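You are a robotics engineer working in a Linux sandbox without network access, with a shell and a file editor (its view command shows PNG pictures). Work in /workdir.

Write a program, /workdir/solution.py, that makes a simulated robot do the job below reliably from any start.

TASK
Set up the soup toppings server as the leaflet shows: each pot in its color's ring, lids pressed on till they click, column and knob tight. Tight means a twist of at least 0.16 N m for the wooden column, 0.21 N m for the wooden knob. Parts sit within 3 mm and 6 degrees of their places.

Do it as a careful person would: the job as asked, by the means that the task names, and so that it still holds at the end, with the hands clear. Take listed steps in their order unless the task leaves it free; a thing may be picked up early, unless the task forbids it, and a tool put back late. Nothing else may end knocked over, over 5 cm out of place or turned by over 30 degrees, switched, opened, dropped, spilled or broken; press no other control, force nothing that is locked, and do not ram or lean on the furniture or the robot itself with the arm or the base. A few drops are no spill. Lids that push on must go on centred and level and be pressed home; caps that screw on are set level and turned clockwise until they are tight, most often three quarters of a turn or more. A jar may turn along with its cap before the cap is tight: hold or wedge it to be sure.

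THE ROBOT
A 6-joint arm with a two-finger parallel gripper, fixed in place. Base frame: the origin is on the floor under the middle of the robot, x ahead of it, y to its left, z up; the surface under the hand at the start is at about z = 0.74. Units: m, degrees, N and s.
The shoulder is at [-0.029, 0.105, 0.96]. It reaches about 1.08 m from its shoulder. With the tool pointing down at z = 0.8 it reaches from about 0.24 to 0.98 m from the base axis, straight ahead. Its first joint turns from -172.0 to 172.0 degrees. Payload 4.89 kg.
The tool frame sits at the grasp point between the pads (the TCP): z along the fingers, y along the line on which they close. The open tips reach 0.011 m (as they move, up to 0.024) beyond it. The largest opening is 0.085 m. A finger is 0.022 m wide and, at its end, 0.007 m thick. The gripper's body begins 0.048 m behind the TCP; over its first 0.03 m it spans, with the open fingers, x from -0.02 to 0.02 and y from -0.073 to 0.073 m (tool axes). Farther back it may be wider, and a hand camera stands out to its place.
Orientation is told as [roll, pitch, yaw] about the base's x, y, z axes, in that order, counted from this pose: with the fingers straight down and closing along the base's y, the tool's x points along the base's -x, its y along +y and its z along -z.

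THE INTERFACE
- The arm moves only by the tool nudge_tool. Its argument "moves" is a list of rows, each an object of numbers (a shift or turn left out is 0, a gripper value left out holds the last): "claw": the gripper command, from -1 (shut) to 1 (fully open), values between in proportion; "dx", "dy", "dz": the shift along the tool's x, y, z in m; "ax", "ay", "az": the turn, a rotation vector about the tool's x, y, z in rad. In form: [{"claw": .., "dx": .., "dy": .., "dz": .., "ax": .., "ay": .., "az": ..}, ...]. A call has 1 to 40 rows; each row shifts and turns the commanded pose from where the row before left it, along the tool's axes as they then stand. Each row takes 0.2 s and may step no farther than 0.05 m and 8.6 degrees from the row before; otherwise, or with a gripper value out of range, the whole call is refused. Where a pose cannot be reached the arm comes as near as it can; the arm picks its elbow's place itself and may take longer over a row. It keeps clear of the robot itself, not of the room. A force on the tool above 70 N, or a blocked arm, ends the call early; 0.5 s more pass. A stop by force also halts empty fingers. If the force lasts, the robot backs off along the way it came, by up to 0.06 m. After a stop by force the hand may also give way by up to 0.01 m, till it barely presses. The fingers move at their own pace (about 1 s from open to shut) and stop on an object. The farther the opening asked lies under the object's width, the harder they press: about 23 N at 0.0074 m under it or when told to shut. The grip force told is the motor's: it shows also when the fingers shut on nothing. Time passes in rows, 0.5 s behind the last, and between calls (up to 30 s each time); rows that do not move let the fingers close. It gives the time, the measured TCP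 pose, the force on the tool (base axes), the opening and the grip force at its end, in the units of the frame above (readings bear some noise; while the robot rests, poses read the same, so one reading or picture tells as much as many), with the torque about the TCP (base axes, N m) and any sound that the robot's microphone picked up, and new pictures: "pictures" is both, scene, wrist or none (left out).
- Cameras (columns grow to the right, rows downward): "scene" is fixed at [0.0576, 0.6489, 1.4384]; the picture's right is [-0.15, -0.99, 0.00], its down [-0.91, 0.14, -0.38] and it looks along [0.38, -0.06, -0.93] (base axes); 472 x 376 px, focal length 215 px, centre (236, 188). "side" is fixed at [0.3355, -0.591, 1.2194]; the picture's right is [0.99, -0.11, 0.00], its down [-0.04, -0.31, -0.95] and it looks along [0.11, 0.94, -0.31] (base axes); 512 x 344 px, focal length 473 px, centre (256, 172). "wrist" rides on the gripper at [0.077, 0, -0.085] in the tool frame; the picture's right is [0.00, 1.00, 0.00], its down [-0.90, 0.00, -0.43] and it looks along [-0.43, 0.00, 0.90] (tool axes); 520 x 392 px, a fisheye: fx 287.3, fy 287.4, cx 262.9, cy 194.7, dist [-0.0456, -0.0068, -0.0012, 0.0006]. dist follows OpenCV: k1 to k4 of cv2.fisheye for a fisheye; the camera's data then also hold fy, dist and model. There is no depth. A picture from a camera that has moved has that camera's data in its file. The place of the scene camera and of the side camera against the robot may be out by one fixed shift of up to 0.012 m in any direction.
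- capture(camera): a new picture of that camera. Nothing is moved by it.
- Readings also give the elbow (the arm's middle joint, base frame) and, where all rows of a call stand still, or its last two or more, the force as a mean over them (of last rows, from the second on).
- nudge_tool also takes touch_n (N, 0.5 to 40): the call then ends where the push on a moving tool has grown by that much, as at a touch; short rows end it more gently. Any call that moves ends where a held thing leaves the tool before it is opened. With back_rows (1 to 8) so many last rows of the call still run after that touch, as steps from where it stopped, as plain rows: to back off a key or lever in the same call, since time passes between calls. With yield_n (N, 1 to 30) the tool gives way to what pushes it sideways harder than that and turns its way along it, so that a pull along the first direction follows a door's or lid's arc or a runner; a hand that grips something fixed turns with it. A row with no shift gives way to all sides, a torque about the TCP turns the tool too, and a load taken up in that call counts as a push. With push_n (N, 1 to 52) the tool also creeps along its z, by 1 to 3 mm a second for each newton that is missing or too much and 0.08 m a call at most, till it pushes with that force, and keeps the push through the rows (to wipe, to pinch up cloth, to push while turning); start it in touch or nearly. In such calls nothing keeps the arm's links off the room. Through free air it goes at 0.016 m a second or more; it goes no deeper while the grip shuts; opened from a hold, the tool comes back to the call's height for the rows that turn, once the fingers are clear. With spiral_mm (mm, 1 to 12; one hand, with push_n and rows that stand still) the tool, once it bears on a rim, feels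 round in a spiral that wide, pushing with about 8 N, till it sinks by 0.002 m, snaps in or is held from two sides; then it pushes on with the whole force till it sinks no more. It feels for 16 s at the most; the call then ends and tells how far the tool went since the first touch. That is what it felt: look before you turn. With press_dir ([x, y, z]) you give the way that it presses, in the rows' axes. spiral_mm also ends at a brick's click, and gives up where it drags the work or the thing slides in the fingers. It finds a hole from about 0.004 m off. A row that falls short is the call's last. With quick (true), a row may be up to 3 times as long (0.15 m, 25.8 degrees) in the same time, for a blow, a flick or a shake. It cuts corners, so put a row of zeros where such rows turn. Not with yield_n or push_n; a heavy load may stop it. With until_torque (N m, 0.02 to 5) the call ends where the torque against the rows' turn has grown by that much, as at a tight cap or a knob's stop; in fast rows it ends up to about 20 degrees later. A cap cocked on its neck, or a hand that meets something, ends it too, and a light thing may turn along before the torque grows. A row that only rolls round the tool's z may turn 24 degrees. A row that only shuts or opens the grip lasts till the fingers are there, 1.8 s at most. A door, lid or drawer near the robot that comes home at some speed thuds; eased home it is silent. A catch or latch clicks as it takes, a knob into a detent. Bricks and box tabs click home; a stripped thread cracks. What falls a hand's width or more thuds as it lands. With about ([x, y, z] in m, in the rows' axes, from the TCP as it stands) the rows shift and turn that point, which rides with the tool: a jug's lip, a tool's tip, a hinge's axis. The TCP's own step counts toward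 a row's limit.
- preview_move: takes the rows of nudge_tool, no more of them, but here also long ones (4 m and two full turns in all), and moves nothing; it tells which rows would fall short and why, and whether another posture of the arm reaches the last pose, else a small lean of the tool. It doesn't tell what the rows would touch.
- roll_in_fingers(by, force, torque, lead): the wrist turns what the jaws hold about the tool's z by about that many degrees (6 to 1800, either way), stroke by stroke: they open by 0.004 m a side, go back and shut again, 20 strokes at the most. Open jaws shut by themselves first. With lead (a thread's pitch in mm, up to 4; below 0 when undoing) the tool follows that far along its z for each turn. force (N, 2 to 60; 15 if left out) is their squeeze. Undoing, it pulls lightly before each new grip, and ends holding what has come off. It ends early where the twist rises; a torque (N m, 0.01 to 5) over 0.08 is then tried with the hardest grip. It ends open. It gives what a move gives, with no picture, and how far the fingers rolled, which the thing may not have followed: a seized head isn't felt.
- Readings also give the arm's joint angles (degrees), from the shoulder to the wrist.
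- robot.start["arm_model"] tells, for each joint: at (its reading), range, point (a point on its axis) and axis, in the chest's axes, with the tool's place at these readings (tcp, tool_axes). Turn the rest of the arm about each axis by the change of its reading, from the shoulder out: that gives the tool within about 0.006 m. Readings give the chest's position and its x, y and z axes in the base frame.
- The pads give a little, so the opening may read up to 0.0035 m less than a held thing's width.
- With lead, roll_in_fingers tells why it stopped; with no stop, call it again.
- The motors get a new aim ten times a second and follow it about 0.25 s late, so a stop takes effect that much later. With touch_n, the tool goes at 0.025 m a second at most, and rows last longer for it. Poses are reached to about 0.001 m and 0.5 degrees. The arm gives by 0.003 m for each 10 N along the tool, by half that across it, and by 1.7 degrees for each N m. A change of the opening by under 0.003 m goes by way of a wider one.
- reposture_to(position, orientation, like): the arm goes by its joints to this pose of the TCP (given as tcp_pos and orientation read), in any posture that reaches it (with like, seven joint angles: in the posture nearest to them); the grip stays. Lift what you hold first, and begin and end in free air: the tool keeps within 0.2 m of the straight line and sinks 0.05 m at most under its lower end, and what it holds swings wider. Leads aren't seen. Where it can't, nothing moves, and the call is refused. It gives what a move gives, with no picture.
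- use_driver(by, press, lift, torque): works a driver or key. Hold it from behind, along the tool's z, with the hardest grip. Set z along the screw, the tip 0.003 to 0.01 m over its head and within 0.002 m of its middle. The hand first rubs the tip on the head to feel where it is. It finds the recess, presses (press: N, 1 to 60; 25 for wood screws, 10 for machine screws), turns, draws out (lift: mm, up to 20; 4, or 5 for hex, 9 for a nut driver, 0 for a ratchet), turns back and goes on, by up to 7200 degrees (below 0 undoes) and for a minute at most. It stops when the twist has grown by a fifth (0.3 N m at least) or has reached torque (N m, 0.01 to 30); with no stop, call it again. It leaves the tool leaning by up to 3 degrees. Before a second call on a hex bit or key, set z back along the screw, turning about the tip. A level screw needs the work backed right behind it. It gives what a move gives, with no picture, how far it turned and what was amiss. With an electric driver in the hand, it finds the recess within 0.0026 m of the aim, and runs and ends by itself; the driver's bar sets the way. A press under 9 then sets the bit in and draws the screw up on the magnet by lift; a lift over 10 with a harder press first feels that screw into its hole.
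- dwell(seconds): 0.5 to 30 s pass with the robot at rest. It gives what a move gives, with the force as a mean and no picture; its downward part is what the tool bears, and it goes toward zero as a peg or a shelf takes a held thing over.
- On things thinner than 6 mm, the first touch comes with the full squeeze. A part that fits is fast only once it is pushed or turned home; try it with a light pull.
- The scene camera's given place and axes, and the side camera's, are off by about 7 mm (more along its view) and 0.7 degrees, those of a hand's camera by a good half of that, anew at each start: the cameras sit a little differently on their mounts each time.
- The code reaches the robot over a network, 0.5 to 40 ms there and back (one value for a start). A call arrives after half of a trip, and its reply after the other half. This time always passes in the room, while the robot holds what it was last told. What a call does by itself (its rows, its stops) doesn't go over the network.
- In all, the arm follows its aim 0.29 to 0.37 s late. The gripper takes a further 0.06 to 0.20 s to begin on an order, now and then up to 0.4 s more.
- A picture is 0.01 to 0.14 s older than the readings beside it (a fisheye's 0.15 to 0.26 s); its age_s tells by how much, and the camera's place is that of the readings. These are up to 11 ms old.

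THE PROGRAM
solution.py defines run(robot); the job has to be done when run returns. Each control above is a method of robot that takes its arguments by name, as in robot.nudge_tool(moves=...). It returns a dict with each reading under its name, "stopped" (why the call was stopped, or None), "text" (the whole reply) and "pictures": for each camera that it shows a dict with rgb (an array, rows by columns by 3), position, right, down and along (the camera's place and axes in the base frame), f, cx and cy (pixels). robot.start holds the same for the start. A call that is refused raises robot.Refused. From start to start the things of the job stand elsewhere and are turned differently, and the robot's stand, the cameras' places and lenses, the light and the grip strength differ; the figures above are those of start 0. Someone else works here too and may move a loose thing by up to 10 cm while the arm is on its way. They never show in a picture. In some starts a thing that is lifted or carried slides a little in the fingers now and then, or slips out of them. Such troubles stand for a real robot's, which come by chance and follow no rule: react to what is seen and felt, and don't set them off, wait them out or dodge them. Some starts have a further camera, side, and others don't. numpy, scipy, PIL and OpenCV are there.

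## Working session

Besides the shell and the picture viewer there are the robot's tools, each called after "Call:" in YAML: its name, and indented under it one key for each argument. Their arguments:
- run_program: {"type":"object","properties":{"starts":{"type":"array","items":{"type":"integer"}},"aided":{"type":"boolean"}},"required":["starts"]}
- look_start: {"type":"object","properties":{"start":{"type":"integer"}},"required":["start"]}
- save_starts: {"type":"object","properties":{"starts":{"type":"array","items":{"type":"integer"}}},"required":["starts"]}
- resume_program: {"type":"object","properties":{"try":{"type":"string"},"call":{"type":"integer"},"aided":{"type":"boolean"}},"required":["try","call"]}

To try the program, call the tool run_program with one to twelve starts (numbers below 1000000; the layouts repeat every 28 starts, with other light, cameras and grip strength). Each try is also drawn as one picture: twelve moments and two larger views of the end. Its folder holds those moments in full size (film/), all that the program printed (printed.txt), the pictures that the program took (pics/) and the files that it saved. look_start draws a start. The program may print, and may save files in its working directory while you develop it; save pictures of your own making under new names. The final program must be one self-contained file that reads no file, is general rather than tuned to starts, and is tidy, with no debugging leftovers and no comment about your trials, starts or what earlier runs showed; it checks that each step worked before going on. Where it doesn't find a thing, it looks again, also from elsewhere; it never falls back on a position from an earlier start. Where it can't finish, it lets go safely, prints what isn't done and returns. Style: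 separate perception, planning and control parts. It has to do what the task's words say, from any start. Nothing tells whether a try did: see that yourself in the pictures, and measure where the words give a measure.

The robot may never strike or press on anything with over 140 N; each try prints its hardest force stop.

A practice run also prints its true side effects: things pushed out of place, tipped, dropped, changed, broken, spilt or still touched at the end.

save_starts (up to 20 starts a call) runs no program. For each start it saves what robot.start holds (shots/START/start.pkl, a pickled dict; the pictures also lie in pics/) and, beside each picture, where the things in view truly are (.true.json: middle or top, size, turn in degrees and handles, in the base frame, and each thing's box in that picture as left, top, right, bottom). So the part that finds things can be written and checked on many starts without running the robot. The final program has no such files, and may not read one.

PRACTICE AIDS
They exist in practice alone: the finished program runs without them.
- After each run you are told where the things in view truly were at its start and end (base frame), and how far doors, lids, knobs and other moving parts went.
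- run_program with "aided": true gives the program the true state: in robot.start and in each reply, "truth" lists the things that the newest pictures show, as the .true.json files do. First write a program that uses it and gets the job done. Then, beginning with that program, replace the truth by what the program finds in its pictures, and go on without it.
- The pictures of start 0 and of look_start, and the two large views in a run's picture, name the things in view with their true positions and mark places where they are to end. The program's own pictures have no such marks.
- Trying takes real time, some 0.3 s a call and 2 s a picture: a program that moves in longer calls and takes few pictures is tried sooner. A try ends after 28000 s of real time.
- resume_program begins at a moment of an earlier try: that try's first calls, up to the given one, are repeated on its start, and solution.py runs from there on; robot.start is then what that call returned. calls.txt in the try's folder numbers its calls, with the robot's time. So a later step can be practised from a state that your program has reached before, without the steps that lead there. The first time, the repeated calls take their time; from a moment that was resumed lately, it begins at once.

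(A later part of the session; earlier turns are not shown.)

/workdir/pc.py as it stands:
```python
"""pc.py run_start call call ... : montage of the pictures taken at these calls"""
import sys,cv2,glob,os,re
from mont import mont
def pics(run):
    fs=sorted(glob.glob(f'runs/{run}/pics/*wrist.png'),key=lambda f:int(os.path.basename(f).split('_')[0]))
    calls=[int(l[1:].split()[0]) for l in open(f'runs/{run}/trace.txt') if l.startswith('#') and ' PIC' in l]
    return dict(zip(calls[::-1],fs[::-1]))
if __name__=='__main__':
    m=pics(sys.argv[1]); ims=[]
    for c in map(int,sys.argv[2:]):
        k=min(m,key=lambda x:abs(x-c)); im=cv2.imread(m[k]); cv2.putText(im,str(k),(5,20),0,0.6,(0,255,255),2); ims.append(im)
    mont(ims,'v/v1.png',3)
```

```bash
cd /workdir; sed -n '369,562p' src/e_find.py; python pc.py 031_start7 203 209 211 213 215 217
```

```text
def measure_standing(part, views, others, level_enough):
    options, blurs = fit_options(part, others), blurs_for(part, views)
    top = shift(z=part.shape.height)
    straighten = swing(part.pose[:3, 2], -UP if part.upside_down else UP)
    upright = frame(place_of(part.pose @ top), straighten @ part.pose[:3, :3]) @ inverse(top)
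    levels = [fit_edges(part.body, moved(upright, dz * UP), views, (0.004, 0.004, 0.004, 0, 0, 0), blurs, **options)
              for dz in (-BOARD / 2, BOARD / 2)]
    level, match = max(((p, edge_score(part.body, p, views, **options)) for p in levels), key=lambda item: item[1])
    best = level, match
    if LOOKS[part.kind].may_lean and 0.15 < match < level_enough:
        leaning = [level @ top @ turn("z", a) @ turn("x", 14) @ turn("z", -a) @ inverse(top) for a in range(0, 360, 45)]
        leaning = [fit_edges(part.body, pose, views, (0.008, 0.008, 0.005, 8, 8, 0), blurs[:2], **options)
                   for pose in leaning]
        for start in sorted(leaning, key=lambda p: -edge_score(part.body, p, views, **options))[:2] + [part.pose]:
            pose = fit_edges(part.body, start, views, (0.008, 0.008, 0.005, 10, 10, 0), blurs[1:], **options)
            score = edge_score(part.body, pose, views, **options)
            if 5 < lean_of(pose) < 30 and score > max(best[1], match + 0.02):
                best = pose, score
    return best


def measure_lying(part, views, others):
    options, blurs = fit_options(part, others), blurs_for(part, views)
    yaws = range(0, 360, 20) if part.shape.stubby else (0, -5, 5, 180)
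    starts = [frame(part.middle) @ turn("z", yaw) @ frame(-part.middle) @ part.pose for yaw in yaws]
    starts = [slide_search(part.body, pose, views, 0.008, step=0.002, blur=2.0, **options) for pose in starts]
    starts.sort(key=lambda pose: -edge_score(part.body, pose, views, blur=2.0, **options))
    poses = [fit_edges(part.body, pose, views, (0.008, 0.008, 0.006, 10, 10, 15), blurs, **options)
             for pose in starts[:4]]
    poses = [along(place_of(pose), pose[:3, 2]) for pose in poses]
    return max(((pose, edge_score(part.body, pose, views, **options)) for pose in poses), key=lambda fit: fit[1])


def measure_perched(part, views, others):
    options, blurs = fit_options(part, others), blurs_for(part, views)
    pose = fit_edges(part.body, part.pose, views, (0.008, 0.008, 0.008, 12, 12, 12), blurs, **options)
    pose = along(place_of(pose), pose[:3, 2])
    return pose, edge_score(part.body, pose, views, **options)


ROUGH = 0.04    # toppings look rougher than this, plain plastic does not


def roughness(pose, views, others):
    """How uneven the pot's top looks; ROUGH where the views do not show it."""
    ticks = np.arange(-0.012, 0.0121, 0.003)
    points = apply(pose, [(x, y, SHAPES["pot"].height - 0.002) for x in ticks for y in ticks])
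    found = []
    for view in views:
        hidden = any(shape.hides(apply(inverse(where), points), apply(inverse(where), view.eye)).any()
                     for shape, where in others)
        if unit(view.eye - points.mean(axis=0)) @ pose[:3, 2] > 0.25 and view.shows(points).all() and not hidden:
            levels = np.log(view.sample(view.project(points)).mean(axis=1) + 20).reshape(len(ticks), -1)
            found.append(np.mean([np.abs(np.diff(levels, 2, axis=axis)).mean() for axis in (0, 1)]))
    return np.mean(found) if found else ROUGH


def is_at_rest(part, scene, without):
    """Whether the part, as measured, touches the table, a board or a known thing, and overlaps nothing."""
    def gaps(rise):
        return scene.distance(apply(raised(part.pose, rise), part.shape.skin(0.003)), without)

    height = part.lowest - scene.table
    return (height > -0.007 and (height < BOARD + 0.007 or gaps(0).min() < 0.005)
            and min(np.mean(gaps(rise) == 0) for rise in (0, 0.003)) < 0.08)


def measure(part, views, scene, without, level_enough=1.0):
    """The part fitted to the views from its present pose; no lean is tried if it matches that well when level.

    without is the scene's own record of the part, if it has one.
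    """
    others, fits = scene.solids(without), []
    either_way = part.perched or (part.strayed and LOOKS[part.kind].may_flip and not part.lying)
    for start in (part.pose, part.pose @ part.shape.overturned)[:1 + either_way]:
        guess = dataclasses.replace(part, pose=start, views=views)
        if part.perched:
            guess.pose, guess.match = measure_perched(guess, views, others)
        elif part.lying:
            guess.pose, guess.match = measure_lying(guess, views, others)
        else:
            guess.pose, guess.match = measure_standing(guess, views, others, level_enough)
        fits.append(guess)
    best = max(fits, key=lambda fit: fit.match + 0.02 * fit.pose[2, 2] + 0.2 * is_at_rest(fit, scene, without))
    if part.strayed and part.kind == "pot":
        # Toppings show at a pot's open end, while its bottom is plain.
        ends = best.pose, best.pose @ part.shape.overturned
        best.pose = max(ends, key=lambda pose: roughness(pose, views, neighbours(part, others)))
    return best


def pot_side(pose, view, heights, others):
    """The colours of a pot's wall every two degrees round it, and how squarely the view shows them."""
    points = apply(pose, np.array([circle(0.0252, height, 180) for height in heights]))
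    facing = np.sum(unit(view.eye - points) * (circle(1.0, 0, 180) @ pose[:3, :3].T), axis=2)
    weight = ramp(facing, 0.15, 0.8) * view.shows(points)
    for shape, where in others:
        back = inverse(where)
        weight[weight > 0] *= ~shape.hides(apply(back, points[weight > 0]), apply(back, view.eye))
    return view.sample(view.project(points)), weight.min(axis=0) / np.linalg.norm(view.eye - place_of(pose))


def pot_tints(part, others):
    """How well the pot's wall matches each colour."""
    total, count = np.zeros(len(HUES)), 1e-6
    for view in part.views:
        rgb, weight = pot_side(part.pose, view, (0.008, 0.011, 0.039, 0.042), neighbours(part, others))
        total += [np.sum(tint(rgb, colour).mean(axis=0) * weight) for colour in HUES]
        count += weight.sum()
    return total / count


def has_colour_of(guess, part, scene):
    """Whether the guess looks like the part, and not much more like another pot."""
    if part.kind != "pot":
        return True
    tints = pot_tints(guess, scene.solids(part))
    apart = {pot: np.linalg.norm(tints - pot.tints) for pot in scene.all_of("pot")}
    return tints[list(HUES).index(part.colour)] > 0.05 and apart[part] < max(2 * min(apart.values()), 0.3)


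def read_label(part, views, others):
    """The pot's pose turned so that the label lies on its -y, and whether the views settle that."""
    total, weight, options = np.zeros(180), np.zeros(180), fit_options(part, others)
    for view in views:
        pose = fit_edges(part.body, part.pose, [view], (0.001, 0.001, 0, 0, 0, 0), (1.5, 0.8), **options)
        rgb, w = pot_side(pose, view, (0.020, 0.023, 0.026, 0.029, 0.038, 0.041), neighbours(part, others))
        band, wall = chroma(rgb[:4].mean(axis=0)), chroma(rgb[4:].mean(axis=0))
        paper = ramp(np.linalg.norm(band - wall, axis=1) / np.maximum(np.linalg.norm(wall, axis=1), 0.3), 0.25, 0.7)
        total, weight = total + paper * w ** 2, weight + w ** 2
    yaws = np.arange(0, 360, 0.5)
    label = ramp(np.abs(wrap(np.arange(0, 360, 2) - yaws[:, None] + 90)), LABEL_ARC / 2 + 3, LABEL_ARC / 2 - 3)
    misfit = np.sum(weight * (label - total / np.maximum(weight, 1e-9)) ** 2, axis=1)
    yaw = np.degrees(np.angle(np.sum(np.exp(1j * np.radians(yaws) - (misfit - misfit.min()) / 0.5))))
    margin = misfit[np.abs(wrap(yaws - yaw)) > 9].min() - misfit.min()
    return part.pose @ turn("z", yaw), float(margin)


def is_credible(part, scene, without=None):
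    """Whether the part, as measured, matches the pictures, rests on the table or a board, and overlaps nothing."""
    axis = apply(part.pose, np.linspace(0.1, 0.9, 4)[:, None] * part.shape.height * UP)
    gap = min(shape.distance(apply(inverse(pose), axis)).min() for shape, pose in scene.solids(without))
    return (part.match >= LOOKS[part.kind].match and -0.007 < part.lowest - scene.table < BOARD + 0.007
            and gap > 0.5 * part.shape.outline[1, 0])


def candidates(kind, views, plan, scene, count, lying, without=None):
    """One after the other, credible parts of this kind, standing or lying, where no known thing is."""
    others, spot = scene.solids(without), spot_lying if lying else spot_standing
    allowed = free_cells(kind, views, plan, scene, without)
    for pose in spot(kind, [view.masked(others) for view in views], plan, scene.table, allowed, count):
        part = Part(kind, pose, in_holder=kind == "spoon" and not lying, strayed=without is not None)
        shown = best_views(part, views)
        if len(shown) > 1:
            part = measure(part, shown, scene, without, LOOKS[kind].match + 0.08)
            if is_credible(part, scene, without):
                part.pose = moved(part.pose, max(scene.table - part.lowest, 0) * UP)
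                yield part


def distinct(parts):
    """The parts, best match first, without those that lie where a better one does."""
    parts = sorted(parts, key=lambda part: -part.match)
    return [part for i, part in enumerate(parts)
            if all(flat_distance(part.middle, other.middle) > part.shape.radius + 0.01 for other in parts[:i])]


def detect(kind, views, plan, scene, count):
    """Up to count more parts of this kind, best first; those that stand are sought first."""
    found = []
    for lying in (False, True)[:1 + bool(LOOKS[kind].lying)]:
        for part in candidates(kind, views, plan, scene, count + (3 if lying else 15), lying):
            found = distinct(found + [part])
            if len(found) >= count and found[count - 1].match > LOOKS[kind].match + 0.05:
                return found[:count]
    return found[:count]


def whereabouts(part, views, plan, scene):
    """The part as it may now stand or lie, the likeliest guess first."""
    found = [guess for lying in (False, True)[:1 + bool(LOOKS[part.kind].lying)]
             for guess in candidates(part.kind, views, plan, scene, 4 if lying else 6, lying, part)]
    return [guess for guess in distinct(found) if has_colour_of(guess, part, scene)]


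def name_colours(scene):
    """Gives each pot its own colour, so that they match best as a whole."""
    pots = scene.all_of("pot")
    for pot in pots:
        pot.tints = pot_tints(pot, scene.solids(pot))
    costs = -np.log(np.reshape([pot.tints for pot in pots], (-1, len(HUES))) + 0.01)
    for row, column in zip(*linear_sum_assignment(costs)):
        pots[row].colour = list(HUES)[column]
```

View /workdir/v/v1.png

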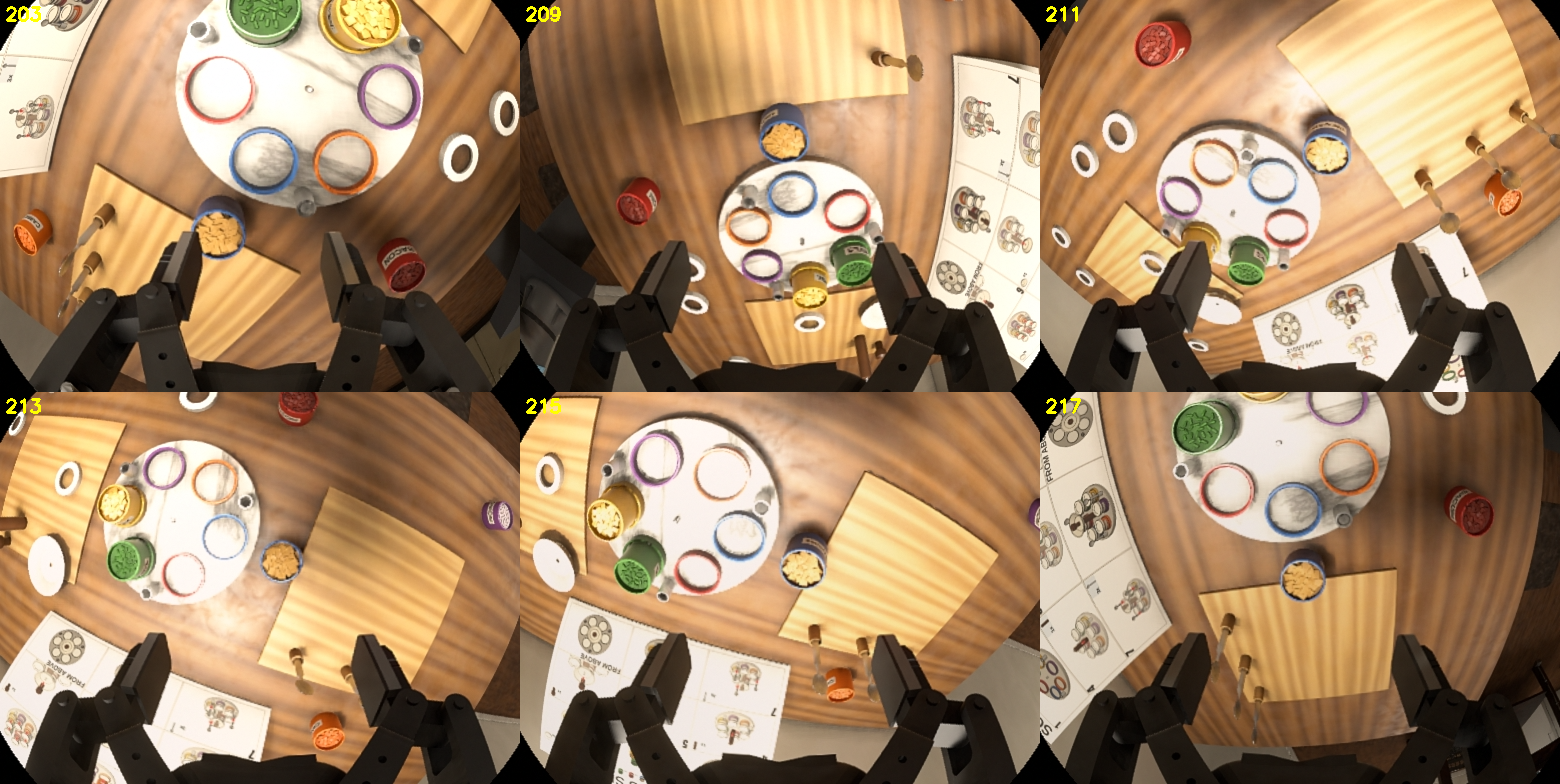

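```bash
cd /workdir; ls; wc -l src/*.py; ls runs | tail -20
```

```text
__pycache__
build.sh
cache
calib.pkl
calls.sh
dbg.sh
dbg_head.py
det.py
dev.py
devlib.py
e1.py
e2.py
e3.py
e4.py
e5.py
e6.py
e7.py
ed.py
exp.sh
exp_head.py
geo.py
hand.py
mont.py
pc.py
pd.py
pics
plain_026.py
pr.sh
pz.py
runs
shots
sol.py
solution.py
spoonvar.py
src
src_bak17
src_bak18
src_bak20
src_bak21
src_bak22
src_bak23
src_bak27
src_bak30
start0
t_a1.py
t_a2.py
t_a3.py
t_a4.py
t_a5.py
t_a6.py
t_a7.py
t_a8.py
t_a9.py
t_b2.py
t_b3.py
t_b4.py
t_b5.py
t_b6.py
t_b7.py
t_b8.py
t_b9.py
t_bowl.py
t_c1.py
t_c2.py
t_dark.py
t_dark2.py
t_dark3.py
t_det.py
t_f1.py
t_f2.py
t_g1.py
t_hold.py
t_lid.py
t_plan.py
t_r1.py
t_rim.py
t_s1.py
t_s2.py
t_s3.py
t_s4.py
t_sp.py
t_surv.py
t_v1.py
t_v10.py
t_v11.py
t_v12.py
t_v13.py
t_v2.py
t_v3.py
t_v4.py
t_v5.py
t_v6.py
t_v7.py
t_v8.py
t_v9.py
t_w1.py
t_w2.py
t_x1.py
t_x2.py
t_y0.py
t_y1.py
t_y2.py
t_y3.py
t_y4.py
t_z1.py
t_z2.py
tr.sh
v
var.sh
variant.py
variant2.py
y0.txt
y1.txt
    23 src/a_head.py
   224 src/b_geometry.py
   178 src/c_parts.py
   254 src/d_camera.py
   738 src/e_find.py
   141 src/f_fallen.py
    89 src/g_kinematics.py
   398 src/h_planner.py
   126 src/i_control.py
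   219 src/k_lookout.py
   510 src/m_task.py
  2900 total
027_start64
028_start0
028_start11
028_start52
028_start6
029_start0
030_start1
030_start13
030_start17
030_start24
030_start5
030_start9
031_start14
031_start20
031_start26
031_start3
031_start7
031_start9
032_start7
033_start7
```

```bash
cd /workdir; cat src/a_head.py src/b_geometry.py src/c_parts.py src/d_camera.py
```

```text
"""Assembles the soup toppings server in the leaflet's order.

Parts of this file:
  geometry     poses, the shapes of the parts, and what is known of the scene
  perception   finding and measuring the things in the pictures
  planning     reach, grips, view points and routes
  control      arm and gripper moves
  task         looking round, handling the parts, and the leaflet's steps, each with its checks

Lengths are in metres, angles in degrees, poses are 4 x 4 matrices in the base frame.
"""
import contextlib
import copy
import dataclasses
import functools
import itertools

import cv2
import numpy as np
from scipy.ndimage import minimum_filter
from scipy.optimize import linear_sum_assignment
from scipy.spatial.transform import Rotation


# ======================================================================================
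# Geometry
# ======================================================================================

UP = np.array([0.0, 0.0, 1.0])


def unit(v):
    v = np.asarray(v, float)
    return v / np.maximum(np.linalg.norm(v, axis=-1, keepdims=True), 1e-12)


def wrap(angle, period=360.0):
    return (angle + period / 2) % period - period / 2


def heading(angle):
    return np.array([np.cos(np.radians(angle)), np.sin(np.radians(angle)), 0.0])


def bearing(v):
    return float(np.degrees(np.arctan2(v[1], v[0])))


def angle_between(a, b):
    return float(np.degrees(np.arccos(np.clip(unit(a) @ unit(b), -1, 1))))


def frame(position=(0, 0, 0), axes=None):
    pose = np.eye(4)
    pose[:3, 3] = position
    if axes is not None:
        pose[:3, :3] = axes
    return pose


def shift(x=0.0, y=0.0, z=0.0):
    return frame((x, y, z))


def turn(axis, angle):
    return frame(axes=Rotation.from_euler(axis, angle, degrees=True).as_matrix())


def swing(a, b):
    """The smallest rotation matrix that takes direction a to direction b."""
    return Rotation.from_rotvec(unit(np.cross(a, b)) * np.radians(angle_between(a, b))).as_matrix()


def along(position, axis):
    """A pose with its z along the axis and its y level."""
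    return frame(position) @ turn("z", bearing(axis)) @ turn("y", angle_between(axis, UP))


def inverse(pose):
    return frame(-pose[:3, :3].T @ pose[:3, 3], pose[:3, :3].T)


def apply(pose, points):
    return np.asarray(points, float) @ pose[:3, :3].T + pose[:3, 3]


def place_of(pose):
    return pose[:3, 3].copy()


def tilt_of(pose):
    return angle_between(pose[:3, 2], UP)


def lean_of(pose):
    """How far the pose's z is from the vertical, either way up."""
    return abs(wrap(tilt_of(pose), 180))


def yaw_of(pose):
    return bearing(pose[:3, 0])


def moved(pose, offset):
    """The pose shifted along the base's axes."""
    return frame(pose[:3, 3] + offset, pose[:3, :3])


def raised(poses, height):
    return shift(z=height) @ poses


def flat_distance(a, b):
    return float(np.hypot(*(np.asarray(a)[:2] - np.asarray(b)[:2])))


def circle(radius, height=0.0, count=24):
    angles = np.linspace(0, 2 * np.pi, count, endpoint=False)
    return np.c_[radius * np.cos(angles), radius * np.sin(angles), np.full(count, height)]


class Shape:
    """A solid of revolution, given by its outline (radius, height) in millimetres.

    rims are the outline's corners that show as circles; sides are the outline's
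    segments that show as silhouettes. Both default to all of them. A shape that is
    not opaque only bounds a slimmer thing beyond its last side, and is taken to hide nothing.
    """

    CELL = 0.00025
    MARGIN = 0.1

    def __init__(self, outline, rims=None, sides=None, opaque=True):
        self.outline, self.opaque = np.array(outline, float) / 1000, opaque
        count = len(outline)
        self.rims = [i for i in range(count) if outline[i][0] > 0] if rims is None else rims
        rising = [i for i in range(count - 1) if outline[i + 1][1] > outline[i][1] and outline[i][0] > 0]
        self.sides = rising if sides is None else sides
        self.radius, self.height = self.outline.max(axis=0)
        self.foot = self.outline[:, 1].min()
        self.hull = np.concatenate([circle(r, h, 16) for r, h in self.outline])
        self.core = self.hull if opaque else self.hull[:16 * (max(self.sides) + 2)]
        cells = (self.outline - (0, self.foot - self.MARGIN)) / self.CELL
        air = np.ones((cells.max(axis=0) + self.MARGIN / self.CELL)[::-1].astype(int), np.uint8)
        cv2.fillPoly(air, [np.round(cells * 16).astype(np.int32)], 0, shift=4)
        self.field = cv2.distanceTransform(air, cv2.DIST_L2, cv2.DIST_MASK_PRECISE) * self.CELL

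    @property
    def overturned(self):
        """The solid's pose when it is turned upside down in its own place."""
        return shift(z=self.height + self.foot) @ turn("x", 180)

    @property
    def stubby(self):
        return self.height < 4 * self.radius

    @functools.cache
    def skin(self, spacing):
        """Points all over the solid's surface; one that is not opaque counts as no thicker than at its foot."""
        corners = np.minimum(self.outline, (self.radius if self.opaque else self.outline[1, 0], np.inf))
        return np.concatenate([circle(r, h, int(2 * np.pi * r / spacing) + 1)
                               for a, b in zip(corners, np.roll(corners, -1, axis=0)) if a[0] + b[0] > 0
                               for r, h in np.linspace(a, b, int(np.linalg.norm(b - a) / spacing) + 1, endpoint=False)])

    def distance(self, points):
        """How far points in the solid's own frame are from it: 0 inside, MARGIN or more if far."""
        r = (np.hypot(points[..., 0], points[..., 1]) / self.CELL + 0.5).astype(int)
        h = ((points[..., 2] - self.foot + self.MARGIN) / self.CELL + 0.5).astype(int)
        rows, cols = self.field.shape
        return self.field[np.clip(h, 0, rows - 1), np.minimum(r, cols - 1)]

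    def hides(self, points, eye):
        """Which points the solid hides from the eye (all in the solid's own frame)."""
        rays = unit(eye - points)
        middle = np.array([0, 0, (self.height + self.foot) / 2])
        reach = np.hypot(self.radius, self.height - middle[2])
        ahead = np.sum((middle - points) * rays, axis=1)
        half = np.sqrt(np.maximum(reach ** 2 - np.sum((middle - points) ** 2, axis=1) + ahead ** 2, 0))
        near = (half > 0) & (ahead + half > 0) & self.opaque
        start = np.maximum(ahead - half, 0)[near, None]
        steps = start + ((ahead + half)[near, None] - start) * np.linspace(0, 1, 48) ** 1.4
        hidden = np.zeros(len(points), bool)
        hidden[near] = self.distance(points[near, None] + steps[..., None] * rays[near, None]).min(axis=1) == 0
        return hidden

    def edges(self, eye, spacing):
        """Points on the edges as seen from the eye, with their tangents and outward directions."""
        found = [np.zeros((3, 0, 3))]
        for i in self.rims:
            r, h = self.outline[i]
            a = np.linspace(0, 2 * np.pi, max(12, int(2 * np.pi * r / spacing)), endpoint=False)
            radial = np.c_[np.cos(a), np.sin(a), 0 * a]
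            before = unit(self.outline[i] - self.outline[i - 1])
            after = unit(self.outline[(i + 1) % len(self.outline)] - self.outline[i])
            out_h, out_r = unit(before + after) * (-1, 1)
            found.append((r * radial + h * UP, np.cross(UP, radial), out_r * radial + abs(out_h) * UP))
        for i in self.sides:
            (r0, h0), (r1, h1) = self.outline[i], self.outline[i + 1]
            slope = (r1 - r0) / (h1 - h0)
            cosine = (r0 + slope * (eye[2] - h0)) / max(np.hypot(eye[0], eye[1]), 1e-9)
            count = int(np.hypot(r1 - r0, h1 - h0) / spacing)
            if abs(cosine) > 0.95 or count < 1:
                continue
            h = h0 + (h1 - h0) * (np.arange(count)[:, None] + 0.5) / count
            for sign in (-1, 1):
                radial = heading(bearing(eye) + sign * np.degrees(np.arccos(cosine)))
                ones = np.ones((count, 1))
                found.append(((r0 + slope * (h - h0)) * radial + h * UP,
                              ones * unit(slope * radial + UP), ones * unit(radial - slope * UP)))
        return [np.concatenate(column) for column in zip(*found)]


class Bowl:
    """Half an ellipsoid that is open toward -y. Like a Shape it gives its edges, but it hides nothing."""

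    def __init__(self, centre, radii):
        self.centre, self.radii = np.array(centre) / 1000, np.array(radii) / 1000

    @staticmethod
    def hides(points, _eye):
        return np.zeros(len(points), bool)

    def edges(self, eye, spacing):
        eye = (eye - self.centre) / self.radii
        ring = circle(1.0, count=int(2 * np.pi * self.radii.max() / spacing))
        back, rim = ring @ swing(UP, eye).T, ring[:, [0, 2, 1]]
        back, rim = back[back[:, 1] > 0], rim[(rim @ eye > 0) | (eye[1] < 0)]
        points, tangents = np.r_[back, rim], np.r_[np.cross(eye, back), np.cross((0, 1, 0), rim)]
        return points * self.radii + self.centre, unit(tangents * self.radii), points


def lying_stance(shape, yaw):
    """The pose of a solid that lies with its middle at the origin and its top toward the yaw."""
    return turn("z", yaw) @ turn("y", 90) @ shift(z=-shape.height / 2)


def tube(inner, outer, height, **options):
    return Shape([(inner, 0), (outer, 0), (outer, height), (inner, height)], **options)


def body_of(shape):
    """A body is a list of shapes, each with its pose in the body."""
    return [(shape, np.eye(4))]


def solids_of(body, pose):
    return [(shape, pose @ local) for shape, local in body]


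# ======================================================================================
# The parts and the scene
# ======================================================================================

# The server's frame lies in the middle of its top, with x toward the yellow ring.
# In the leaflet the pots' labels face its -y, and the spoons' bowls spread along its x.
TABLE_GUESS = 0.74
TABLE_DEPTH, TABLE_WIDTH = 0.80, 1.32
WALL_GAP = 0.05    # walls may stand this near the table's back and sides
BOARD = 0.008
SLAB_HEIGHT = 0.022
SLAB = Shape([(0, -22), (113, -22), (113, -1), (112.2, 0), (0, 0)], rims=[3], sides=[])
STUD = Shape([(0, 0), (2.5, 0), (2.5, 10), (0, 10)], rims=[], sides=[])
RING = tube(26, 29.3, 10)
SOCKET = tube(6.2, 8.5, 28, rims=[2, 3])
RING_PLACES = [shift(*0.0732 * heading(60 * i)) for i in range(6)]
SOCKET_PLACES = [shift(*0.0982 * heading(90 + 120 * i)) for i in range(3)]
SERVER = body_of(SLAB) + body_of(STUD) + [(RING, p) for p in RING_PLACES] + [(SOCKET, p) for p in SOCKET_PLACES]
HUES = {"yellow": 42, "green": 112, "red": 359, "blue": 216, "orange": 22, "purple": 288}

# Each part's frame lies in the middle of its foot.
SHAPES = {
    "pot": Shape([(0, 0), (25, 0), (24.9, 46.2), (22.6, 47.5), (22.6, 42), (0, 42)], rims=[1, 2, 3], sides=[1]),
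    "lid": Shape([(26, 0), (29.3, 0), (29.3, 1), (29.3, 9), (28.5, 9.7), (17.5, 9.7), (17.5, 8), (26, 8)],
                 rims=[2, 4, 5], sides=[2]),
    "column": Shape([(0, 0), (12, 0), (12, 105), (2.5, 105), (2.5, 121), (0, 121)], rims=[1, 2, 4]),
    "dish": Shape([(3.3, 0), (34, 0), (50.2, 22), (46, 22), (30, 4), (3.3, 4)], rims=[2, 5], sides=[]),
    "knob": Shape([(0, 0), (9, 0), (9, 20), (14, 27), (14, 41), (9, 46), (0, 46)], rims=[1, 3, 4, 5]),
    "spoon": Shape([(0, 0), (4.4, 0), (4.4, 66), (2, 68), (2, 84), (11.5, 93), (11.5, 106), (0, 115)],
                   rims=[1], sides=[1, 3], opaque=False),
}
# Seen from above, a spoon that lies shows its bowl's full width.
FLAT_SPOON = Shape([(0, 0), (4.4, 0), (4.4, 66), (2, 68), (2, 85), (6.3, 88), (9.3, 93), (10.6, 98), (10.6, 103),
                    (9.3, 108), (6.3, 112.5), (0, 115.3)], rims=[1], sides=[1, 3, 4, 5, 6, 7, 8, 9, 10], opaque=False)
COUNTS = {"pot": 6, "lid": 6, "dish": 1, "column": 1, "spoon": 3, "knob": 1}
RING_PLAY = 0.001
LID_SEAT = 0.0402
STACK_SEATS = {"column": 0.0, "dish": 0.105, "knob": 0.109}
THREAD_PITCH = 0.001
HOLDER = tube(6.3, 8.8, 28, rims=[1, 2, 3], sides=[1])
LABEL_ARC = 118.0
SPOON_SHOULDER = 0.068
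BOWL = Bowl((0, -2.3, 100.3), (11, 4.1, 15))

# The leaflet's frame lies in the middle of its lower edge, with x pointing behind it.
LEAFLET_WIDTH, LEAFLET_LENGTH = 0.42, 0.305
LEAFLET_SLOPE = turn("y", 29.0)[:3, 2]


@dataclasses.dataclass(eq=False)
class Part:
    kind: str
    pose: np.ndarray
    colour: str = ""
    tints: np.ndarray = None    # how well a pot matched each colour when it was first seen
    views: list = dataclasses.field(default_factory=list)
    match: float = 0.0
    in_holder: bool = False
    placed: bool = False
    strayed: bool = False    # it has been found elsewhere, and may be either way up
    perched: bool = False    # it rests on or against another thing, at any slant

    @property
    def name(self):
        return f"{self.colour} {self.kind}".strip()

    @property
    def shape(self):
        return SHAPES[self.kind]

    @property
    def body(self):
        if self.kind == "spoon" and (self.lying or self.perched):
            return body_of(FLAT_SPOON)
        return body_of(self.shape) + (body_of(HOLDER) if self.in_holder else [])

    @property
    def middle(self):
        return apply(self.pose, self.shape.height / 2 * UP)

    @property
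    def lowest(self):
        return apply(self.pose, self.shape.core)[:, 2].min()

    @property
    def lying(self):
        return lean_of(self.pose) > 45

    @property
    def upside_down(self):
        return tilt_of(self.pose) > 135


@dataclasses.dataclass
class Scene:
    """What is known of the things on the table."""
    server: np.ndarray
    leaflet: np.ndarray = None
    parts: list = dataclasses.field(default_factory=list)
    holders: list = dataclasses.field(default_factory=list)      # where spoons have been taken from
    clearings: list = dataclasses.field(default_factory=list)    # where broad parts have stood level
    table_top: np.ndarray = None

    @property
    def table(self):
        return self.server[2, 3] - SLAB_HEIGHT

    def all_of(self, kind):
        return [part for part in self.parts if part.kind == kind]

    def loose(self, kind):
        return [part for part in self.all_of(kind) if not part.placed]

    def missing(self):
        """How many parts of each kind are not yet known."""
        counts = {kind: count - len(self.all_of(kind)) for kind, count in COUNTS.items()}
        return {kind: count for kind, count in counts.items() if count}

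    def move_server(self, pose):
        for part in self.parts:
            if part.placed:
                part.pose = pose @ inverse(self.server) @ part.pose
        self.server = pose

    def vacate(self, part):
        """Notes that the part is gone from its place, which is now free."""
        if part.in_holder:
            self.holders.append(part.pose)
        elif part.shape.radius > 0.02 and lean_of(part.pose) < 1 and part.lowest < self.table + BOARD + 0.002:
            self.clearings.append(shift(*part.pose[:2, 3], part.lowest))
        part.in_holder, part.placed, part.perched, part.views = False, False, False, []

    def solids(self, without=None):
        found = solids_of(SERVER, self.server)
        for part in self.parts:
            if part is not without:
                found += solids_of(part.body, part.pose)
        return found + [(HOLDER, pose) for pose in self.holders]

    def distance(self, points, without=None):
        """How far points are from the nearest known thing."""
        gaps = [shape.distance(apply(inverse(pose), points)) for shape, pose in self.solids(without)]
        return np.min(gaps + [self.leaflet_distance(points)], axis=0)

    def edge_distance(self, points, front=False):
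        """How far points are inside the table's back and side edges and, if asked, its front edge."""
        if self.table_top is None:
            return np.full(points.shape[:-1], np.inf)
        x, y, _ = np.moveaxis(apply(inverse(self.table_top), points), -1, 0)
        return np.minimum(TABLE_DEPTH / 2 - (np.abs(x) if front else x), TABLE_WIDTH / 2 - np.abs(y))

    def leaflet_distance(self, points):
        """How far points are from the leaflet, which stands like a tent."""
        if self.leaflet is None:
            return np.full(points.shape[:-1], np.inf)
        x, y, z = np.moveaxis(apply(inverse(self.leaflet), points), -1, 0)
        back, _, top = LEAFLET_LENGTH * LEAFLET_SLOPE
        face = (np.abs(x - back) - back) * LEAFLET_SLOPE[2] + z * LEAFLET_SLOPE[0]
        return np.hypot(np.maximum(np.maximum(face, z - top), 0), np.maximum(np.abs(y) - LEAFLET_WIDTH / 2, 0))


def fingertip_reach(opening):
    """How far the fingertips stand beyond the TCP; they advance as the linkage closes."""
    return float(np.interp(opening, [0, 0.024, 0.049, 0.058, 0.07, 0.085],
                           [0.0243, 0.0240, 0.0212, 0.0193, 0.0162, 0.0108]))


def gripper_boxes(opening):
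    """Boxes (low corner, high corner) in the tool frame that cover what the gripper hides."""
    half, tip = opening / 2, fingertip_reach(opening)
    boxes = [((-0.038, -0.04, -0.14), (0.038, 0.04, -0.095)), ((-0.021, -0.073, -0.095), (0.021, 0.073, -0.05))]
    for y0, y1, x, z0, z1 in ((half + 0.0005, half + 0.009, 0.012, tip - 0.04, tip + 0.001),
                              (half + 0.002, half + 0.016, 0.012, tip - 0.04, tip - 0.006),
                              (half * 0.7, half + 0.033, 0.017, -0.06, tip - 0.038)):
        boxes += [((-x, y0, z0), (x, y1, z1)), ((-x, -y1, z0), (x, -y0, z1))]
    return np.array(boxes)

# ======================================================================================
# Perception: cameras and edge fitting
# ======================================================================================

class View:
    """One picture with its camera. For the hand camera, mount corrects the camera's given pose."""

    def __init__(self, picture, tool=None, opening=None, mount=None):
        self.rgb = np.asarray(picture["rgb"])
        self.image = cv2.GaussianBlur(self.rgb.astype(np.float32), (0, 0), 0.6)
        axes = np.array([picture["right"], picture["down"], picture["along"]], float).T
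        self.given = frame(picture["position"], Rotation.from_matrix(axes).as_matrix())
        self.mount = np.eye(4) if mount is None else mount
        self.focal = np.array([picture["f"], picture.get("fy", picture["f"])], float)
        self.centre = np.array([picture["cx"], picture["cy"]], float)
        self.dist = picture["dist"] if picture.get("model") == "fisheye" else None
        self.tool, self.opening = tool, opening

    def free(self):
        """The pixels that show the room, not the gripper or the lens's rim."""
        rows, cols = self.rgb.shape[:2]
        pixels = np.mgrid[:rows:4, :cols:4][::-1].transpose(1, 2, 0) + 1.5
        free = self.in_picture(pixels, 2) & ~self.behind_gripper(self.eye + self.rays(pixels))
        free = cv2.erode(free.astype(np.float32), np.ones((3, 3)))
        return cv2.resize(free, (cols, rows), interpolation=cv2.INTER_NEAREST)

    def masked(self, solids):
        """This view without the pixels that the solids cover."""
        view = copy.copy(self)
        view.free = self.free.copy()
        for shape, pose in solids:
            pixels = self.project(apply(pose, shape.hull))
            if self.in_picture(pixels).any():
                cv2.fillConvexPoly(view.free, cv2.convexHull(pixels.astype(np.int32)), 0)
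        return view

    def from_tool(self):
        """This view with the tool's frame in place of the base frame."""
        view = copy.copy(self)
        view.given, view.tool = inverse(self.tool) @ self.given, np.eye(4)
        return view

    @property
    def pose(self):
        return self.given @ self.mount

    @property
    def eye(self):
        return place_of(self.pose)

    def _bend(self, theta):
        square = theta * theta
        k = self.dist
        return 1 + square * (k[0] + square * (k[1] + square * (k[2] + square * k[3])))

    def project(self, points):
        q = apply(inverse(self.pose), points)
        if self.dist is None:
            scale = 1 / np.maximum(q[..., 2], 1e-3)
        else:
            r = np.maximum(np.hypot(q[..., 0], q[..., 1]), 1e-9)
            theta = np.minimum(np.arctan2(r, q[..., 2]), 1.6)
            scale = theta * self._bend(theta) / r
        return self.centre + self.focal * q[..., :2] * scale[..., None]

    def rays(self, pixels):
        xy = (np.asarray(pixels, float) - self.centre) / self.focal
        if self.dist is None:
            depth = np.ones(xy.shape[:-1])
        else:
            bent = np.maximum(np.linalg.norm(xy, axis=-1), 1e-9)
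            theta = bent
            for _ in range(8):
                theta = bent / self._bend(theta)
            depth = bent / np.tan(theta)
        return unit(np.concatenate([xy, depth[..., None]], axis=-1)) @ self.pose[:3, :3].T

    def on_level(self, pixels, z):
        """Where the pixels' rays meet the level plane at height z."""
        rays = self.rays(pixels)
        return self.eye + rays * ((z - self.eye[2]) / np.minimum(rays[..., 2:], -1e-3))

    def in_picture(self, pixels, margin=4):
        rows, cols = self.rgb.shape[:2]
        inside = ((pixels >= margin) & (pixels <= (cols - 1 - margin, rows - 1 - margin))).all(axis=-1)
        if self.dist is not None:
            inside &= np.linalg.norm(pixels - self.centre, axis=-1) < 0.98 * self.focal[0] - margin
        return inside

    def behind_gripper(self, points):
        """Which points the gripper hides."""
        hidden = np.zeros(points.shape[:-1], bool)
        if self.tool is None:
            return hidden
        to_tool = inverse(self.tool)
        eye = apply(to_tool, self.eye)
        spans = apply(to_tool, points) - eye
        spans = np.where(np.abs(spans) < 1e-9, 1e-9, spans)
        for low, high in gripper_boxes(self.opening):
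            a, b = (low - eye) / spans, (high - eye) / spans
            enter, leave = np.minimum(a, b).max(axis=-1), np.maximum(a, b).min(axis=-1)
            hidden |= (enter < leave) & (enter < 1) & (leave > 0)
        return hidden

    def shows(self, points, margin=4):
        return self.in_picture(self.project(points), margin) & ~self.behind_gripper(points)

    def sample(self, pixels, image=None):
        """The picture's values at any array of pixel positions."""
        image = self.image if image is None else image
        flat = pixels.reshape(-1, 2).astype(np.float32)
        grid = np.zeros((len(flat) // 1024 + 1, 1024, 2), np.float32)
        grid.reshape(-1, 2)[:len(flat)] = flat
        values = cv2.remap(image, grid, None, cv2.INTER_LINEAR, borderMode=cv2.BORDER_REPLICATE)
        return values.reshape((-1,) + image.shape[2:])[:len(flat)].reshape(pixels.shape[:-1] + image.shape[2:])


def visible_edges(body, pose, view, others=(), spacing=0.002):
    """The edge points of a body (shapes with their poses in it) that the view shows, with tangents."""
    solids = solids_of(body, pose)
    points, tangents, outward = [], [], []
    for shape, where in solids:
        p, t, n = shape.edges(apply(inverse(where), view.eye), spacing)
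        points.append(apply(where, p))
        tangents.append(t @ where[:3, :3].T)
        outward.append(n @ where[:3, :3].T)
    points, tangents, outward = map(np.concatenate, (points, tangents, outward))
    keep = view.shows(points)
    lifted = points + 0.0005 * outward
    for shape, where in solids + list(others):
        back = inverse(where)
        keep[keep] = ~shape.hides(apply(back, lifted[keep]), apply(back, view.eye))
    return points[keep], tangents[keep]


class EdgeProbe:
    """The colour edges that cross the normals of a body's projected outline in one view."""

    STEP = 0.5

    def __init__(self, view, points, tangents, reach, contrast):
        self.view, self.points = view, points
        pixels = view.project(points)
        course = unit(view.project(points + 1e-4 * tangents) - pixels)
        normals = course[:, ::-1] * (1, -1)
        # Pixels that an edge moves along its normal for each metre that its point moves.
        self.gain = np.stack([np.sum((view.project(points + 1e-4 * axis) - pixels) * normals, axis=1)
                              for axis in np.eye(3)], axis=1) / 1e-4
        self.steps = np.arange(-reach, reach + self.STEP / 2, self.STEP)
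        wide = np.arange(-reach - 1, reach + 1 + self.STEP / 2, self.STEP)
        line = pixels[:, None] + wide[None, :, None] * normals[:, None]
        left, middle, right = (view.sample(line + side * course[:, None]) for side in (-1.2, 0, 1.2))
        mean = (left + middle + right) / 3
        light = np.sqrt(np.clip(mean[:, 1:-1].mean(axis=2), 30, None) / 120)
        across = np.linalg.norm(mean[:, 2:] - mean[:, :-2], axis=2) / light
        askew = np.linalg.norm(right - left, axis=2)[:, 1:-1] / 2.4 / light
        a, b, c = across[:, :-2], across[:, 1:-1], across[:, 2:]
        peak = (b >= a) & (b > c)
        self.offsets = self.steps + self.STEP * np.where(peak, (a - c) / np.minimum(a - 2 * b + c, -1e-6) / 2, 0)
        clear = np.maximum(b - 1.5 * askew[:, 1:-1], 0)
        self.strength = np.where(peak, clear ** 2 / (clear ** 2 + contrast ** 2), 0)
        self.strength *= np.sqrt(b / np.maximum(b.max(axis=1, keepdims=True), 1e-6)) * 0.5 + 0.5

    def pull(self, offsets, blur):
        """Toward which offset each point is drawn from its present one, and how firmly."""
        weights = self.strength * np.exp(-0.5 * ((self.offsets - offsets[:, None]) / blur) ** 2)
        total = weights.sum(axis=1)
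        return (weights * self.offsets).sum(axis=1) / (total + 1e-9), total / (total + 0.25)

    def support(self, offsets, blur):
        """The mean edge strength for each row of candidate offsets."""
        kernel = np.exp(-0.5 * ((self.offsets[:, None] - self.steps[None, :, None]) / blur) ** 2)
        table = (kernel * self.strength[:, None]).max(axis=2)
        index = np.round((offsets - self.steps[0]) / self.STEP).astype(int)
        inside = (index >= 0) & (index < len(self.steps))
        return (table[np.arange(len(table)), np.clip(index, 0, len(self.steps) - 1)] * inside).sum(axis=-1)


def nudged(pose, change):
    """The pose shifted by change[:3] and turned about its origin by the rotation vector change[3:]."""
    return frame(place_of(pose) + change[:3], Rotation.from_rotvec(change[3:]).as_matrix() @ pose[:3, :3])


def edge_probes(body, pose, views, reach, others=(), contrast=10.0, spacing=0.002):
    probes = []
    for view in views:
        points, tangents = visible_edges(body, pose, view, others, spacing)
        if len(points) > 3:
            probes.append(EdgeProbe(view, points, tangents, reach, contrast))
    return probes


def edge_score(body, pose, views, blur=0.9, **options):
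    """The share of the body's outline that lies on edges of the pictures."""
    probes = edge_probes(body, pose, views, np.ceil(2 * blur + 1), **options)
    total = sum(len(p.points) for p in probes)
    return sum(p.support(np.zeros(len(p.points)), blur) for p in probes) / max(total, 30)


def fit_edges(body, pose, views, spread, blurs=(2.5, 1.5, 1.0, 0.7), mount_spread=None, prior=None, **options):
    """Moves the body onto the pictures' edges; returns its pose.

    spread is how far the pose may be from the prior: x, y, z in metres, then the turns about them
    in degrees. With mount_spread (metres, degrees) the views' camera mount is fitted too.
    """
    sigma = np.r_[spread[:3], np.radians(spread[3:])]
    if mount_spread is not None:
        sigma = np.r_[sigma, [mount_spread[0]] * 3, [np.radians(mount_spread[1])] * 3]
    stiffness = 1 / np.maximum(sigma, 1e-7) ** 2
    prior = pose if prior is None else prior
    for blur in blurs:
        probes = edge_probes(body, pose, views, np.ceil(2.5 * blur + 1), **options)
        if not probes:
            break
        jacobians = []
        for p in probes:
            columns = [p.gain, np.cross(p.points - place_of(pose), p.gain)]
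            if mount_spread is not None:
                axes = p.view.given[:3, :3]
                columns += [-p.gain @ axes, -np.cross(p.points - p.view.eye, p.gain) @ axes]
            jacobians.append(np.hstack(columns))
        away = np.r_[place_of(pose) - place_of(prior), Rotation.from_matrix(pose[:3, :3] @ prior[:3, :3].T).as_rotvec()]
        if mount_spread is not None:
            mount = views[0].mount
            away = np.r_[away, place_of(mount), Rotation.from_matrix(mount[:3, :3]).as_rotvec()]
        change = np.zeros(len(sigma))
        for _ in range(10):
            normal, right = np.diag(stiffness), -stiffness * away
            for p, jacobian in zip(probes, jacobians):
                target, weight = p.pull(jacobian @ change, blur)
                weighted = jacobian.T * weight / (2.0 + blur ** 2)
                normal, right = normal + weighted @ jacobian, right + weighted @ target
            change = np.linalg.solve(normal, right)
        pose = nudged(pose, change[:6])
        if mount_spread is not None:
            mount = nudged(views[0].mount, change[6:])
            for view in views:
                view.mount = mount
    return pose


def slide_search(body, pose, views, span, step=0.001, axes=np.eye(3)[:2], blur=1.2, **options):
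    """The body's pose after the best shift along the given axes, each by up to span."""
    nearest = min(np.linalg.norm(view.eye - place_of(pose)) / view.focal[0] for view in views)
    probes = edge_probes(body, pose, views, np.ceil(1.5 * span / nearest + 2), **options)
    ticks = np.arange(-span, span + step / 2, step)
    shifts = np.array(list(itertools.product(ticks, repeat=len(axes)))) @ axes
    if not probes:
        return pose
    score = sum(p.support(shifts @ p.gain.T, blur) for p in probes)
    return moved(pose, shifts[np.argmax(score)])
```

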